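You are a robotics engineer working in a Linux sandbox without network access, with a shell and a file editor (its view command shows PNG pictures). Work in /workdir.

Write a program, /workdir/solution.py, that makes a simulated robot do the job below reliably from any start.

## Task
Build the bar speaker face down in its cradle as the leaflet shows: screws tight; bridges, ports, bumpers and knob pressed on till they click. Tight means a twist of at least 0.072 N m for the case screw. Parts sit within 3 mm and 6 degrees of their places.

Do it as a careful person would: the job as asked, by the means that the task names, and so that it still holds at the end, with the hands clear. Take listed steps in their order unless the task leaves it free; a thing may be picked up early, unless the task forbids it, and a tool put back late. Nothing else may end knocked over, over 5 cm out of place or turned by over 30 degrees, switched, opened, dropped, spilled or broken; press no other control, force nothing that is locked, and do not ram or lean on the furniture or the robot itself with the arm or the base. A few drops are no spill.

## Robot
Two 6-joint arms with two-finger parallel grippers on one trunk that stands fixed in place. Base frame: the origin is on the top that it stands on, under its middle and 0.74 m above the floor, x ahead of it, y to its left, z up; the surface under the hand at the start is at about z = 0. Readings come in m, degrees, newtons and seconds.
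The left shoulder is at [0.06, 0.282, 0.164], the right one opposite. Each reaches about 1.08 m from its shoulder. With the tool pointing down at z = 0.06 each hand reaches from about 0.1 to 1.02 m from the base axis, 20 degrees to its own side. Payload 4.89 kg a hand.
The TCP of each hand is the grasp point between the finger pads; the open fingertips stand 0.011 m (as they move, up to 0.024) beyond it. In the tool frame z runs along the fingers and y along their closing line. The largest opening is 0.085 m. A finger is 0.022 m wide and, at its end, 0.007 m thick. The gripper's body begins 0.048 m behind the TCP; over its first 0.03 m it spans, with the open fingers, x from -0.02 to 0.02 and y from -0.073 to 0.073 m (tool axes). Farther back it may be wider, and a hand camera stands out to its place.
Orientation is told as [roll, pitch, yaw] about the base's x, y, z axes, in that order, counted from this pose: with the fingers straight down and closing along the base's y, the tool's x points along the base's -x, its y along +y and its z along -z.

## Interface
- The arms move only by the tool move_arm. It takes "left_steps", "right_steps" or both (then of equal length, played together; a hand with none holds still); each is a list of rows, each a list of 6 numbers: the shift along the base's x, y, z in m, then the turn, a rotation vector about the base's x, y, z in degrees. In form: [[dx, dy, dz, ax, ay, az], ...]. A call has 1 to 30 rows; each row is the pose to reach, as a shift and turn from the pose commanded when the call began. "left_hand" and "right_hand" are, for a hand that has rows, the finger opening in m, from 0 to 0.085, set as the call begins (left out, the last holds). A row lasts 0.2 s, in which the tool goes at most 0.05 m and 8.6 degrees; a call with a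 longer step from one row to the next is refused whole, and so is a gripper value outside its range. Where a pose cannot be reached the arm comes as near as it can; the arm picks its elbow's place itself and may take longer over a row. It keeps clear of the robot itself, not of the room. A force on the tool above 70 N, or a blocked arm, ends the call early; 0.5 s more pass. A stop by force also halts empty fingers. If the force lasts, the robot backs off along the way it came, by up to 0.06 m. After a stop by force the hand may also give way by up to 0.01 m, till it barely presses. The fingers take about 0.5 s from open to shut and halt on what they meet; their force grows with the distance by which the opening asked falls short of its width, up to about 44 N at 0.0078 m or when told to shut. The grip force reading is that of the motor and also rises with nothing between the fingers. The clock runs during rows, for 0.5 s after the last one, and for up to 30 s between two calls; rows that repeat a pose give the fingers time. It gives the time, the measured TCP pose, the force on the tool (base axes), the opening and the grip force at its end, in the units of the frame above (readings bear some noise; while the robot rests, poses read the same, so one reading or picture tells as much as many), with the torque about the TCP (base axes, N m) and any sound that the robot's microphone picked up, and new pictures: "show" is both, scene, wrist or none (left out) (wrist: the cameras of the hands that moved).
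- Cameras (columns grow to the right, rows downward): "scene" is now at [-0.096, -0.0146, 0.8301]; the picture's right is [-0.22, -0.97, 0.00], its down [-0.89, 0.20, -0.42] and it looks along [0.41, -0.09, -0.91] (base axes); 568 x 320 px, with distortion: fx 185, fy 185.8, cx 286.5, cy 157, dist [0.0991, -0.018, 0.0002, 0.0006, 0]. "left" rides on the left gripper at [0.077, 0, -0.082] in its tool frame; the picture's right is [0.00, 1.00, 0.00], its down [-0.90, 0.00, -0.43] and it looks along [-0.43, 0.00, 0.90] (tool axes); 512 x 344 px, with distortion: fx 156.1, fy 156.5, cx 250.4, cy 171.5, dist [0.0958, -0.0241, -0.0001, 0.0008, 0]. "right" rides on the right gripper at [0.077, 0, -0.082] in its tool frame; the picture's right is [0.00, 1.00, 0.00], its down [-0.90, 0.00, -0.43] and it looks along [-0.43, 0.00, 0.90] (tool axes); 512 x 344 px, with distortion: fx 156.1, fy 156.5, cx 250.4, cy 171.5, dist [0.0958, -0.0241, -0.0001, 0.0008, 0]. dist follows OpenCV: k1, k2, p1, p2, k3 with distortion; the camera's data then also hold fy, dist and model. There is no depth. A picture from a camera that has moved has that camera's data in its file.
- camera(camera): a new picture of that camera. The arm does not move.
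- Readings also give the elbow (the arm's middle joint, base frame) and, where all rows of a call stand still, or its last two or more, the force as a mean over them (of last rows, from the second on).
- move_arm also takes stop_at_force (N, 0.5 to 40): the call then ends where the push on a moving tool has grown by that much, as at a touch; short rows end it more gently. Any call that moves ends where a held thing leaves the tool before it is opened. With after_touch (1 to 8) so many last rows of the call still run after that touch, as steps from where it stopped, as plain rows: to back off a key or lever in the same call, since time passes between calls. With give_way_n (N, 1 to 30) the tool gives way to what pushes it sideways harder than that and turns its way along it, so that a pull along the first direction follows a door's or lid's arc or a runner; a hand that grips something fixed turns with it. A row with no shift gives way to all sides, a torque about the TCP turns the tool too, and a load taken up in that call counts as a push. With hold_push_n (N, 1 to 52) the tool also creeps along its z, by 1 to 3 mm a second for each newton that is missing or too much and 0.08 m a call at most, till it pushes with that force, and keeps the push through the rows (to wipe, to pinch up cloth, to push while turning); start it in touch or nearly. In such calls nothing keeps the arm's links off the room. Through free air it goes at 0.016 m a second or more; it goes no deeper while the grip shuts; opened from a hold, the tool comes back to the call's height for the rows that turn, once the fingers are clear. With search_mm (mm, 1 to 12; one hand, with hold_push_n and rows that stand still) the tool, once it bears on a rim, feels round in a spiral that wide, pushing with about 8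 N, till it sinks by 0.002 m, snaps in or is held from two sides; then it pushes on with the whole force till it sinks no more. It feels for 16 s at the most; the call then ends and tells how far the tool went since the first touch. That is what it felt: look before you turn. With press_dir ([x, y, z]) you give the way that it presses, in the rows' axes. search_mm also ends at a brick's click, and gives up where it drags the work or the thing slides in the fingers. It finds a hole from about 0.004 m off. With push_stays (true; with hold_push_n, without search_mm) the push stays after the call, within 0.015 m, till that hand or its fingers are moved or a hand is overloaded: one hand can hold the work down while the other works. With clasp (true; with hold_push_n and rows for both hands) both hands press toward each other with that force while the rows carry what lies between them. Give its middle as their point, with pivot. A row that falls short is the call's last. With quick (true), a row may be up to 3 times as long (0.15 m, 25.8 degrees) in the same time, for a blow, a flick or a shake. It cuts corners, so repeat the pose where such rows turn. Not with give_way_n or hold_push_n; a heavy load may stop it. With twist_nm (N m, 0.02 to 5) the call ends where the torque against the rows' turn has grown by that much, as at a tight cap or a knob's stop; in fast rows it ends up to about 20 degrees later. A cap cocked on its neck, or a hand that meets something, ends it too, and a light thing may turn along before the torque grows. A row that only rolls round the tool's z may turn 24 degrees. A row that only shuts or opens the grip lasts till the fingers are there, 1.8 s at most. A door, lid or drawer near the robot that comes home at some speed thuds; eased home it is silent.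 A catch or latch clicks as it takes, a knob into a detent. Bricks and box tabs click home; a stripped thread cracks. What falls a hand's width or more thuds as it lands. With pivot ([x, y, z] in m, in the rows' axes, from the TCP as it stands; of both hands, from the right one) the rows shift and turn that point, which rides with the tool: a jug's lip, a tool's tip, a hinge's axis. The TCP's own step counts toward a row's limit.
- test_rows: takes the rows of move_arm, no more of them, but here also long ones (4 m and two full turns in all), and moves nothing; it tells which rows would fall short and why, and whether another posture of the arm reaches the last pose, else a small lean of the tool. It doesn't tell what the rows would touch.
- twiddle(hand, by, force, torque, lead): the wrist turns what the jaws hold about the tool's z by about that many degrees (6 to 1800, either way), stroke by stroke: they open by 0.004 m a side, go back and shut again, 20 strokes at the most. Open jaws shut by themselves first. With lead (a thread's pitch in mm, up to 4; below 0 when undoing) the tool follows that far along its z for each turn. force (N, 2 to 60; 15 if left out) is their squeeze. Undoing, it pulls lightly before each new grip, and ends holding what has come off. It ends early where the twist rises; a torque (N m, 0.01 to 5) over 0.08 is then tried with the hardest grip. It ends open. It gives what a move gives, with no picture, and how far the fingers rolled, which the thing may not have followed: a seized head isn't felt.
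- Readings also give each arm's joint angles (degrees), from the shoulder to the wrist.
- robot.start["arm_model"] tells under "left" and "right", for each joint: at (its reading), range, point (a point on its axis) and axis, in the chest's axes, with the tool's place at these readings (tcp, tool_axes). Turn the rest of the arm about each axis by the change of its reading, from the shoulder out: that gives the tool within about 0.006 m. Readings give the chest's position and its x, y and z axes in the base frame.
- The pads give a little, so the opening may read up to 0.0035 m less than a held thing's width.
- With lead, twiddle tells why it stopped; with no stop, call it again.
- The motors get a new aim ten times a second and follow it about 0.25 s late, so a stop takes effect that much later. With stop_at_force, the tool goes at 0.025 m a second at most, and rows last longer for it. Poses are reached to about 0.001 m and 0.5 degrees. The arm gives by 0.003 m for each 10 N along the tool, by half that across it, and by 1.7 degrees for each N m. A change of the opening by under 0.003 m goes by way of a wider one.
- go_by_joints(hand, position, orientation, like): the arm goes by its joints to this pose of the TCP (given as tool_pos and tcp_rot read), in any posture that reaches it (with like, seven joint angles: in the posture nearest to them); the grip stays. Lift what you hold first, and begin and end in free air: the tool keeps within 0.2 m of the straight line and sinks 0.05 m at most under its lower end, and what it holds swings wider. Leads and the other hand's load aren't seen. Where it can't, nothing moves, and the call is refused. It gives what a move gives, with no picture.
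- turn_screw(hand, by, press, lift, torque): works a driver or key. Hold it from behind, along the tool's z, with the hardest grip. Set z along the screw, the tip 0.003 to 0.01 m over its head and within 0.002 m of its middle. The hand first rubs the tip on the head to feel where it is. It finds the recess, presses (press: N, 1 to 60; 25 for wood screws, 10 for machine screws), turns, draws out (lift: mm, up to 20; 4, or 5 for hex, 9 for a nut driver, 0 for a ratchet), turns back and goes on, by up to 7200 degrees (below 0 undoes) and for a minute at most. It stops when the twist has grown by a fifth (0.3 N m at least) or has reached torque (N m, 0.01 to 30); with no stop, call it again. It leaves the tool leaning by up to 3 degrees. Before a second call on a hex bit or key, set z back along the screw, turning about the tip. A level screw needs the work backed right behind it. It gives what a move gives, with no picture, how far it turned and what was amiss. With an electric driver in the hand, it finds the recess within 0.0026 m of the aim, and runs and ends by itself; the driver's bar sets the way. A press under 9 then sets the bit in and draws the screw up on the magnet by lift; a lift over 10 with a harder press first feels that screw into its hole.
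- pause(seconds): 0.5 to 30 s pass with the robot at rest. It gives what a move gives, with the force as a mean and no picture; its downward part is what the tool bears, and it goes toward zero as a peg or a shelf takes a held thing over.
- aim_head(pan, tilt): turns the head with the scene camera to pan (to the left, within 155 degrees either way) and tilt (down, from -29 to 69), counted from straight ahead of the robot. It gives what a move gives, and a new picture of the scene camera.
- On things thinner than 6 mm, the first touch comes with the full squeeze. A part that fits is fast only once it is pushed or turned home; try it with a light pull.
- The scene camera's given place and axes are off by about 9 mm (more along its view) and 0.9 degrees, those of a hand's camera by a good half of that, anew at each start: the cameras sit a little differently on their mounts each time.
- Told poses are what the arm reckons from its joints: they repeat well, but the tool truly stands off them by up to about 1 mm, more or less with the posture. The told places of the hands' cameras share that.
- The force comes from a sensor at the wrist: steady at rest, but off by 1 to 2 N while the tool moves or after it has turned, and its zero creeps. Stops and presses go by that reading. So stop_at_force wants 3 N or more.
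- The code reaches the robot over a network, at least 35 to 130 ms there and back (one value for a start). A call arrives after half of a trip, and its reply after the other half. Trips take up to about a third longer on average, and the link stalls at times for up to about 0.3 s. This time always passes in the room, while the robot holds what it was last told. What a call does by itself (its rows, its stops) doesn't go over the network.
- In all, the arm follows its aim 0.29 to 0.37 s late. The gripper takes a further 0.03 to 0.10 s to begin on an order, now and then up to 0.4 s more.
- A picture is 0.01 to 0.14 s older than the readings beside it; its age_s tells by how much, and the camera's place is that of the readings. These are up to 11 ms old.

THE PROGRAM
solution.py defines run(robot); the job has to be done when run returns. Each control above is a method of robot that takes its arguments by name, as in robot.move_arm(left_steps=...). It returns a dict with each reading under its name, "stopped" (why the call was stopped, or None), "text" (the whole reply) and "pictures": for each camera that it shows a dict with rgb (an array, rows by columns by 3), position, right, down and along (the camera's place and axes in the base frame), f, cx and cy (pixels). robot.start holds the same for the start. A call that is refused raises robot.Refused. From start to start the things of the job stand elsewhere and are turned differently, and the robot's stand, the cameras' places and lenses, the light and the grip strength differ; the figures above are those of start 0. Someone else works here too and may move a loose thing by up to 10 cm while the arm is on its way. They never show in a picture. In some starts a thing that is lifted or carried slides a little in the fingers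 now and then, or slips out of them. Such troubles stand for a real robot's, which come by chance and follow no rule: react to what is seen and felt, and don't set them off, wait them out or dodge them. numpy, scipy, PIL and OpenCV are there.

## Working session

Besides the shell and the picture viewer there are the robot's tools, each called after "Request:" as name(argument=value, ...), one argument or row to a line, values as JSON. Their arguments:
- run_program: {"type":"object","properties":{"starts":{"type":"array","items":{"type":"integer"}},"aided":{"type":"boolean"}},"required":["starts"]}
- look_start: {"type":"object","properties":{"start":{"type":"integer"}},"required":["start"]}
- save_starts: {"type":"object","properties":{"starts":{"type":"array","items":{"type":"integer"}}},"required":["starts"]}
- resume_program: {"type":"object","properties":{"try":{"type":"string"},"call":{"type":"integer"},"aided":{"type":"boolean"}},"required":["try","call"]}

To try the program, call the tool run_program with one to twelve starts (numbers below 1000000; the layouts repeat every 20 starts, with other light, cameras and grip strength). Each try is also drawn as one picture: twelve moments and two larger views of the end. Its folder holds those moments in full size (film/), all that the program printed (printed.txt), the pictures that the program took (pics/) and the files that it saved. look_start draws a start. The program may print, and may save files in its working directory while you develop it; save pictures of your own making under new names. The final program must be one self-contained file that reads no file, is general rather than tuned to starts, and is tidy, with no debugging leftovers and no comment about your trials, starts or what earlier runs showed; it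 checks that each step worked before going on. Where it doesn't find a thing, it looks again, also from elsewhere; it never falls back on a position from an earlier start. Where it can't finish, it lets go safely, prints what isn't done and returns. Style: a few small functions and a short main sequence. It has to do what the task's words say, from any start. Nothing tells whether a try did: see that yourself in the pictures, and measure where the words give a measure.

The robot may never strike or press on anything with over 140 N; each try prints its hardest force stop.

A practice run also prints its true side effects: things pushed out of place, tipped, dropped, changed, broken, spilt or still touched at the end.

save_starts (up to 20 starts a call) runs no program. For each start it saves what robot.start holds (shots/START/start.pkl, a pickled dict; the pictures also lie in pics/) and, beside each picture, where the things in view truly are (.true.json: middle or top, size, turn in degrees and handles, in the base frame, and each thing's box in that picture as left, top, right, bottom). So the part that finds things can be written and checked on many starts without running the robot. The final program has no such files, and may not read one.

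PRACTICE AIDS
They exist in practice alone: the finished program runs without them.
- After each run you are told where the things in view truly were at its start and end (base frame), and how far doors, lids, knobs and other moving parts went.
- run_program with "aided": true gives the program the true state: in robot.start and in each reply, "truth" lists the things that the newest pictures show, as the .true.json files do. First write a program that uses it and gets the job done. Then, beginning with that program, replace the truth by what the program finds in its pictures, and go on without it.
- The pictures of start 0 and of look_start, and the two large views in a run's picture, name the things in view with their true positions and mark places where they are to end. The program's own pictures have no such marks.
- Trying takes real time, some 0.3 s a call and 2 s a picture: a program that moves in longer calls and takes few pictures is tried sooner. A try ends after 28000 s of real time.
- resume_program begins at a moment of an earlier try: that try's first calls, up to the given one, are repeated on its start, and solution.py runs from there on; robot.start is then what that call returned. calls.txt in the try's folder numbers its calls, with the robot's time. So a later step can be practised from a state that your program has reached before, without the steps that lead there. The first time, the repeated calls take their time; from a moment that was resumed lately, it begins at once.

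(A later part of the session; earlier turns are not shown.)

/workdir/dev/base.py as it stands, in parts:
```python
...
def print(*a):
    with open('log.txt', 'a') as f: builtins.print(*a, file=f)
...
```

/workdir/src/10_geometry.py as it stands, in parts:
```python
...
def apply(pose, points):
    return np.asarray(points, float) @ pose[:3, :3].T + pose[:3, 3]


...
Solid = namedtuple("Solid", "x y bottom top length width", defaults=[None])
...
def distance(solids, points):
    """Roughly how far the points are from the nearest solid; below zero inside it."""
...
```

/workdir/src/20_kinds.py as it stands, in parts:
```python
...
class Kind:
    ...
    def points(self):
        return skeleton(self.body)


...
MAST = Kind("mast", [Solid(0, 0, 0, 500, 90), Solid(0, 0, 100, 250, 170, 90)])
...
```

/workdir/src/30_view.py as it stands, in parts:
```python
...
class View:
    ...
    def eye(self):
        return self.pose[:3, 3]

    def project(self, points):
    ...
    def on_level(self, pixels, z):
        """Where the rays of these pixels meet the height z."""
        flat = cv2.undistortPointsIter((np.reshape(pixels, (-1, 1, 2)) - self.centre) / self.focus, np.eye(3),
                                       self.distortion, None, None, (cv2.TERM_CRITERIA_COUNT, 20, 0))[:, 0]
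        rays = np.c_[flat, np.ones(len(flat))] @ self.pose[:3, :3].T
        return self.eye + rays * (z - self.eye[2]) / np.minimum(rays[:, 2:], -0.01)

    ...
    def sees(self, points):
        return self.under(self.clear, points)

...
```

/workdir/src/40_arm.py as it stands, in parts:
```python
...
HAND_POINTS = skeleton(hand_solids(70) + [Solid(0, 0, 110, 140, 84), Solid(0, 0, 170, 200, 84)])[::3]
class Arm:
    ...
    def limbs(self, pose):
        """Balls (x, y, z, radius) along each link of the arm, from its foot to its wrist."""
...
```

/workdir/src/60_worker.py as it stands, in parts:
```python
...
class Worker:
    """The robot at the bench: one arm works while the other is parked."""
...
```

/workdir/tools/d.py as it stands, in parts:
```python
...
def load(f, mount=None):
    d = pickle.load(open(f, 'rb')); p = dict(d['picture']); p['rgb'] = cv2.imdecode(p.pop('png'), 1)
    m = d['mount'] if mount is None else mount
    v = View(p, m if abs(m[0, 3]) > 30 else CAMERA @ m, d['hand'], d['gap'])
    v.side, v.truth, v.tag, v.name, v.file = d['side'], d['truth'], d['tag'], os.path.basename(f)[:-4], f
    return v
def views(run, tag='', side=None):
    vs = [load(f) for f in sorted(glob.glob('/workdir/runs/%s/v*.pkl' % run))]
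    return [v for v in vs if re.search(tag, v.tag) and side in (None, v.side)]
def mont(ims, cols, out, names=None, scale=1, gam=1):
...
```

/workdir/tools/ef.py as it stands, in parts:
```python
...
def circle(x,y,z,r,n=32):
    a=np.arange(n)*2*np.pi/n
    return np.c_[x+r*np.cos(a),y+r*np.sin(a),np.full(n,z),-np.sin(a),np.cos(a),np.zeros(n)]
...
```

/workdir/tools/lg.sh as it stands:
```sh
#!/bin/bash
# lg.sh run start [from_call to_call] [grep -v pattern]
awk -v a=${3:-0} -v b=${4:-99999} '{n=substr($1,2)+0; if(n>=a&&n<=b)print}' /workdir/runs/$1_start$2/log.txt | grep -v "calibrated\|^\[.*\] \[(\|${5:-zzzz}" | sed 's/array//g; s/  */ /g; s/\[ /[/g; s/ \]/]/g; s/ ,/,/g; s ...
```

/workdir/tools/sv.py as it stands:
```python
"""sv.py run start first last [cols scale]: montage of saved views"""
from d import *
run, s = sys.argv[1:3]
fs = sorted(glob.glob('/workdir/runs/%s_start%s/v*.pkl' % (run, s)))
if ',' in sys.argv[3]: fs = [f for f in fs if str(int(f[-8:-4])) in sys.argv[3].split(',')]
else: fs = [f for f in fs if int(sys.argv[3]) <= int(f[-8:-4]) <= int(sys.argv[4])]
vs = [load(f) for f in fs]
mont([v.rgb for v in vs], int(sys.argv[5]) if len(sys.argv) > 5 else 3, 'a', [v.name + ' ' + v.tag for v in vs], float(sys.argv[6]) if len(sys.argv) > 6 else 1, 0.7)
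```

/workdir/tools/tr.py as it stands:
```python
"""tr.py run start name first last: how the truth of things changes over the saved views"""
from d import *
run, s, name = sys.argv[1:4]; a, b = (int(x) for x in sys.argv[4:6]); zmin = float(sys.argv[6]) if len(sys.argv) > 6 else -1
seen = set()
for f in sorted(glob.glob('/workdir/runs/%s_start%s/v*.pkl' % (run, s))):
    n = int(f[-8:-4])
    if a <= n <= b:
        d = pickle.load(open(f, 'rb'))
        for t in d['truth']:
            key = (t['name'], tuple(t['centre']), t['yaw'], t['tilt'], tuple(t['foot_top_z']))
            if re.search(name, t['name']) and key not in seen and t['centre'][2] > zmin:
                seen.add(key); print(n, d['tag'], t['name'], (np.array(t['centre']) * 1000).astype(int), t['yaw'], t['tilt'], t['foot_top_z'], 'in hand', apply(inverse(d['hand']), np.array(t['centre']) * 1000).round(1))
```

```bash
cd /workdir/tools; cat > t15.py <<'E'
from d import *
class R: start = {}
w = Worker(R)
P=[];B=[]
for s in (4,5):
    arm = w.arms[s % 2]; out = pickle.load(open('/workdir/runs/013_start%d/probe.pk' % s, 'rb'))
    for p,t in out:
        h=apply(p,HAND_POINTS); P.append(np.vstack([np.c_[h,np.zeros(len(h))],*arm.limbs(p)[4:]])); B.append('fall short' in t)
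P=np.array(P);B=np.array(B)
def score(sol):
    r=(distance(sol,P[...,:3])-P[...,3]).min(1)
    errs=[(np.sum((r<m)!=B),m) for m in range(-10,50,5)]
    return min(errs), r
res=[]
for x in (-20,-10,0,10):
  for l in (40,60,80,100):
    for wd in (None,40,60,80,100):
        res.append((score([Solid(x,0,0,800,l,wd)])[0],x,l,wd))
res.sort(key=lambda r:r[0]); print(res[:6])
_,x,l,wd=res[0]; r=score([Solid(x,0,0,800,l,wd)])[1]
edges = [-99,-20,-10,0,5,10,15,20,25,30,40,60,999]
print(' '.join('%d:%d/%d' % (a, B[(r>=a)&(r<b)].sum(), ((r>=a)&(r<b)).sum()) for a, b in zip(edges, edges[1:])))
vs=views('012_start2')[:40]
vs=sorted([v for v in vs if v.sees(np.array([0,0,120.]))], key=lambda v: np.linalg.norm(v.eye))[:4]
ims=[]
for v in vs:
    im=v.rgb.copy()
    for u in v.project(MAST.points): cv2.circle(im,tuple(u.astype(int)),1,(255,0,0),-1)
    ims.append(im)
mont(ims,2,'a',None,1,0.7)
E
python t15.py
```

```text
[((np.int64(66), -10), -20, 60, None), ((np.int64(66), 0), -20, 40, None), ((np.int64(68), -10), -20, 40, 60), ((np.int64(71), -10), -20, 40, 80), ((np.int64(74), -10), -20, 40, 100), ((np.int64(74), -5), -10, 40, None)]
-99:145/162 -20:25/30 -10:13/40 0:8/20 5:6/17 10:3/20 15:4/29 20:2/23 25:5/25 30:3/32 40:0/50 60:0/52Traceback (most recent call last):
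  File "/workdir/tools/t15.py", line 30, in <module>
    mont(ims,2,'a',None,1,0.7)
    ~~~~^^^^^^^^^^^^^^^^^^^^^^
  File "/workdir/tools/d.py", line 23, in mont
    H = max(i.shape[0] for i in ims); W = max(i.shape[1] for i in ims)
ValueError: max() iterable argument is empty
```

View /workdir/v/a.png

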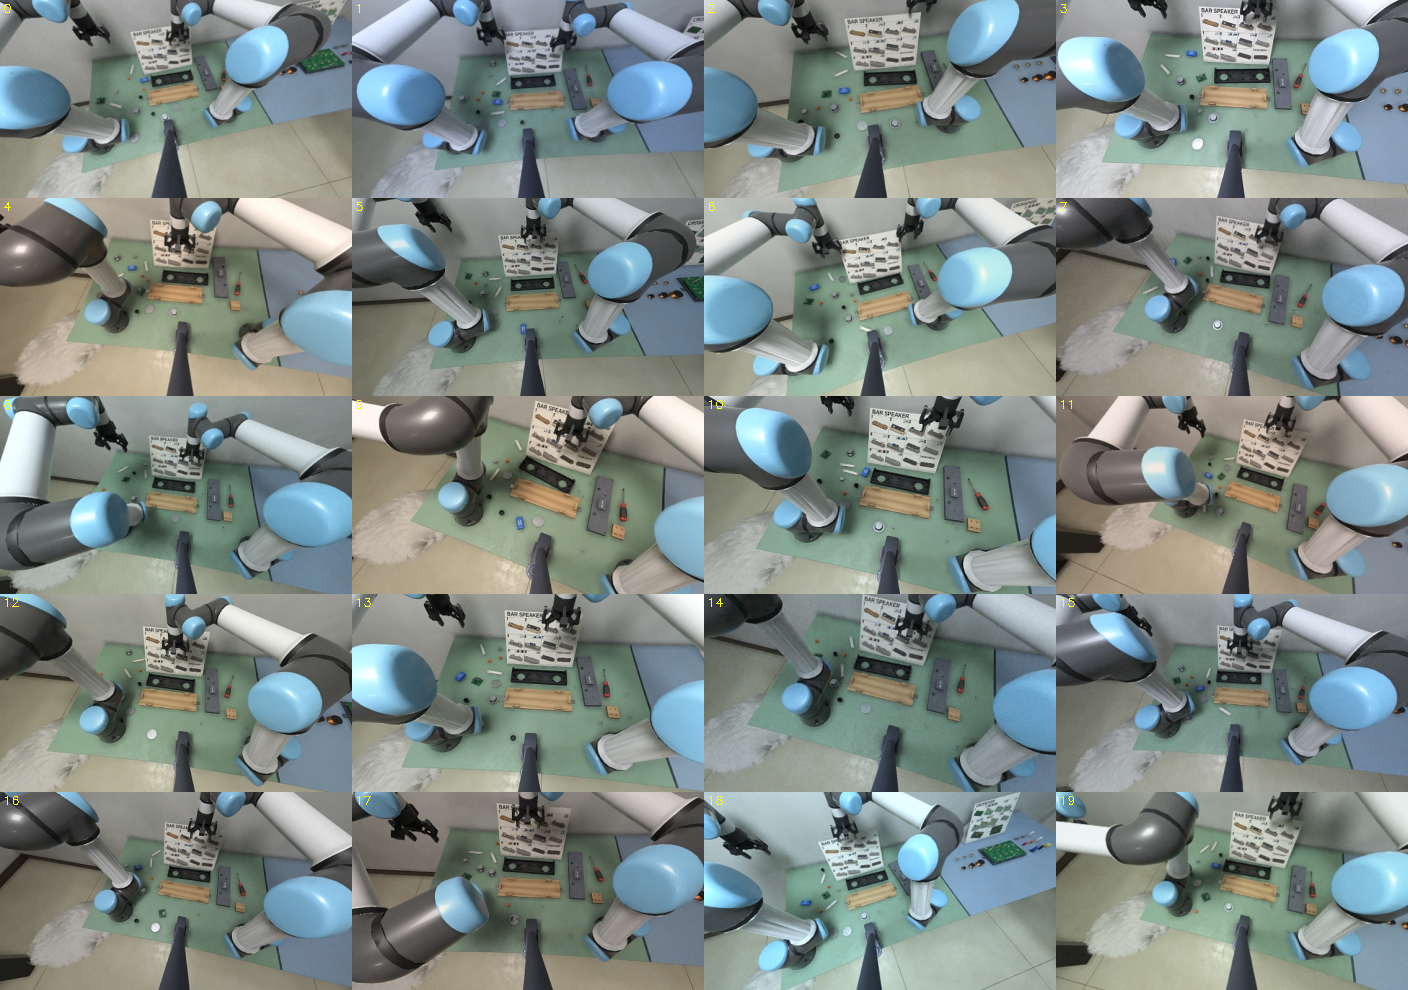

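```bash
cd /workdir/tools; rm ../v/a.png; cat > t16.py <<'E'
from d import *
vs=views('012_start2')+views('010_start5')+views('010_start4')
vs=sorted([v for v in vs if v.sees(np.array([0,0,100.]))], key=lambda v: np.linalg.norm(v.project(np.array([0,0,120.]))-v.centre))[:4]
ims=[]
for v in vs:
    im=v.rgb.copy()
    for u in v.project(MAST.points[MAST.points[:,2]<251]): cv2.circle(im,tuple(int(a) for a in u),1,(255,0,0),-1)
    ims.append(im)
mont(ims,2,'a',[v.eye.round() for v in vs],1,0.7)
E
python t16.py
```

```text
Traceback (most recent call last):
  File "/workdir/tools/t16.py", line 9, in <module>
    mont(ims,2,'a',[v.eye.round() for v in vs],1,0.7)
    ~~~~^^^^^^^^^^^^^^^^^^^^^^^^^^^^^^^^^^^^^^^^^^^^^
  File "/workdir/tools/d.py", line 23, in mont
    H = max(i.shape[0] for i in ims); W = max(i.shape[1] for i in ims)
ValueError: max() iterable argument is empty
```

View /workdir/v/a.png

```text
The path /workdir/v/a.png does not exist. Please provide a valid path.
```

```bash
cd /workdir/tools; ls ../runs/012_start2/*.pkl | wc -l; ls ../runs; du -sh ../runs; df -h /workdir | tail -1
```

```text
76
002_start1
003_start0
004_start0
005_start0
006_start0
006_start20
006_start40
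007_start40
008_start0
008_start1
008_start12
008_start14
008_start19
008_start2
008_start3
008_start4
008_start5
008_start6
008_start7
008_start9
009_start12
009_start2
010_start0
010_start1
010_start22
010_start3
010_start4
010_start5
010_start6
010_start7
010_start8
010_start9
011_start0
011_start1
011_start2
011_start3
011_start4
011_start5
011_start6
011_start7
012_start0
012_start1
012_start2
012_start5
012_start6
012_start7
013_start1
013_start2
013_start4
013_start5
1.4G	../runs
/dev/vda        252G  2.8G   79G   4% /
```

```bash
cd /workdir/tools; python - <<'E'
from d import *
vs=views('012_start2')
p=np.array([0,0,100.])
print(len(vs), [(v.name, v.project(p).round(), v.sees(p)) for v in vs if np.linalg.norm(v.project(p)-v.centre)<260])
E
```

```text
76 [('v0028', array([342., 259.]), np.False_), ('v0062', array([303., 317.]), np.False_), ('v0065', array([121., 297.]), np.False_), ('v0079', array([325., 408.]), np.False_), ('v0082', array([161., 273.]), np.False_)]
```

```bash
cd /workdir/tools; cat > t16.py <<'E'
from d import *
vs=[load('/workdir/runs/012_start2/v%04d.pkl'%n) for n in (28,65,82)]+[load('/workdir/runs/012_start0/v0160.pkl')]
ims=[]
for v in vs:
    im=v.rgb.copy()
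    for u in v.project(MAST.points[MAST.points[:,2]<251]): cv2.circle(im,tuple(int(a) for a in u),1,(255,0,0),-1)
    ims.append(im)
mont(ims,2,'a',[v.eye.round() for v in vs],1,0.7)
E
python t16.py
```

```text
(no output)
```

View /workdir/v/a.png

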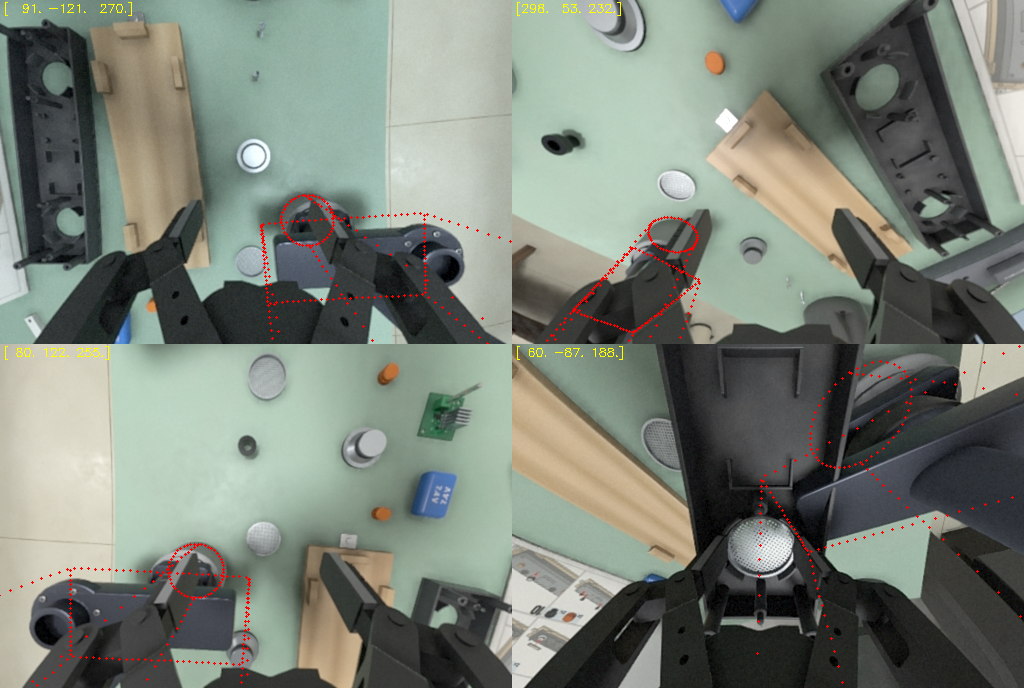

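```bash
cd /workdir/tools; sed -i '/^res=\[\]/,$d' t15.py; cat >> t15.py <<'E'
def mk(v): return [Solid(v[0],0,0,v[1],v[2]), Solid(v[3],0,v[4],v[5],v[6],v[7]), Solid(v[8],0,100,800,v[9])]
def cost(v):
    r=(distance(mk(v),P[...,:3])-P[...,3]).min(1)
    return np.log1p(np.exp(np.clip((r-10)/6*np.where(B,1,-1),-20,4))).sum(), r
v=np.array([-10,120,100,-22,100,170,170,56,-70,60.]); c=cost(v)[0]; print(c)
for step in (20,10,10,5,5):
    for i in range(10):
        for sg in (-1,1):
            u=v.copy(); u[i]+=sg*step; cc=cost(u)[0]
            if cc<c-0.3: v,c=u,cc
print(v,c); r=cost(v)[1]
edges = [-99,-20,-10,0,5,10,15,20,25,30,40,60,999]
print(' '.join('%d:%d/%d' % (a, B[(r>=a)&(r<b)].sum(), ((r>=a)&(r<b)).sum()) for a, b in zip(edges, edges[1:])))
E
python t15.py
```

```text
397.57586472640094
[-15.  80.  80. -72. 130. 135. 120.  21. -70.  60.] 99.8944651245167
-99:93/94 -20:33/34 -10:41/44 0:14/17 5:13/27 10:11/34 15:5/23 20:1/26 25:1/29 30:2/41 40:0/82 60:0/49
```

```bash
cd /workdir/tools; python - <<'E'
from d import *
a,b=[load('/workdir/runs/012_start2/v%04d.pkl'%n) for n in (28,82)]
for z in (60,80,100,120,140):
    print(z, a.on_level(np.array([[275,238],[277,285],[440,262.]]),z)[:,:2].round().tolist(), b.on_level(np.array([[235,304],[235,246],[55,277.]]),z)[:,:2].round().tolist())
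mont([a.rgb[180:320,240:480],b.rgb[185:325,20:260]],2,'a',None,2.5,0.6)
E
```

```text
60 [[66.0, -6.0], [69.0, 60.0], [-145.0, 40.0]] [[75.0, -67.0], [69.0, 8.0], [-146.0, -43.0]]
80 [[68.0, -17.0], [71.0, 42.0], [-122.0, 24.0]] [[76.0, -48.0], [70.0, 19.0], [-123.0, -26.0]]
100 [[71.0, -28.0], [73.0, 25.0], [-100.0, 9.0]] [[76.0, -28.0], [72.0, 31.0], [-99.0, -9.0]]
120 [[73.0, -39.0], [75.0, 8.0], [-78.0, -6.0]] [[77.0, -9.0], [73.0, 43.0], [-76.0, 8.0]]
140 [[75.0, -50.0], [77.0, -9.0], [-55.0, -22.0]] [[77.0, 11.0], [74.0, 55.0], [-53.0, 25.0]]
```

View /workdir/v/a.png

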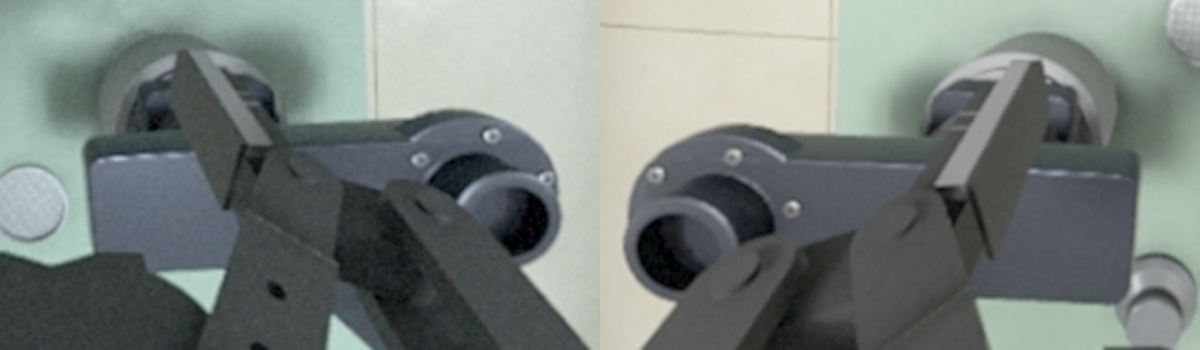

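```bash
cd /workdir; grep -h "seen screw" runs/01[12]*/log.txt | cut -c1-100; tools/lg.sh 012 7 171 316 "stroke [0-24-7]" | cut -c1-150; cd tools; python sv.py 012 7 174,176,181,184,187,191 0 3 1; python tr.py 012 7 screw 171 316 12
```

```text
[155 221s] seen screw [0.41 0.93 0.  ] sup 0.75 20
[157 223s] seen screw [ 0.25  0.19 -0.  ] sup 0.84 20
[188 242s] seen screw [ 1.28  0.72 -0.  ] sup 1.00 20
[190 243s] seen screw [1.54 1.07 0.  ] sup 0.47 20
[215 260s] seen screw [1.82 0.21 0.  ] sup 0.90 20
[217 261s] seen screw [-0.06 -1.11  0.  ] sup 0.61 20
[174 244s] seen screw [-1.17 -0.25 -0.  ] sup 1.00 20
[176 246s] seen screw [ 0.33  0.18 -0.  ] sup 0.95 20
[171 240s] placed [1.67] 0.84 110
[171 240s] ===== screw 0
[173 244s] hold screw [341.64 -399.9] left cost 7.6 [0. -18. -60.]
[174 244s] seen screw [-1.17 -0.25 -0.] sup 1.00 20
[176 246s] seen screw [0.33 0.18 -0.] sup 0.95 20
[180 253s] gripped 8.6 [0.94 -0.33 -0.21] [0.17 -0.1 -0.09]
[181 253s] in hand ([-0.38 -0.17 -0.27 -0.01 0.02] 1.0 6)
[184 259s] at seat 8.6 ([-0.02 0.02 -0.19 1.69 -0.] 0.5 6)
[184 259s] host [0.6 0.49 -0.] 0.85 119 [289.61 121.24] [0.2 -18. 90.2]
[186 263s] touch False [0.44 -0.09 -0.4] [-0.5 -0.4 0.2] 0
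[190 266s] placed [-4.76] 0.6 20
[199 289s] head height 9.1
[203 293s] down False
[223 334s] torque 2
[224 338s] stroke 3 0.09 [2.2 -1.6 -6.7] 33.7 8.6
[227 343s] head height 6.4
[231 347s] down False
[253 396s] torque 12
[254 400s] stroke 8 0.13 [0.7 2. -6.6] 25.1 8.6
[257 405s] head height 4.4
[261 409s] down False
[273 423s] hard 4 28 42.7
[278 428s] hard 8 45 42.8
[283 434s] hard 14 35 42.7
[288 440s] hard 22 42 43.0
[293 445s] hard 34 32 42.5
[298 451s] hard 50 25 42.4
[303 457s] hard 80 28 42.3
[308 464s] hard 120 35 42.5
[315 472s] open 12
[316 484s] ['fingers rolled: 0.0' 'strokes: 2' 'stopped: the twist at the wrist rose to the torque asked for']
[316 484s] ===== bumper 0
```

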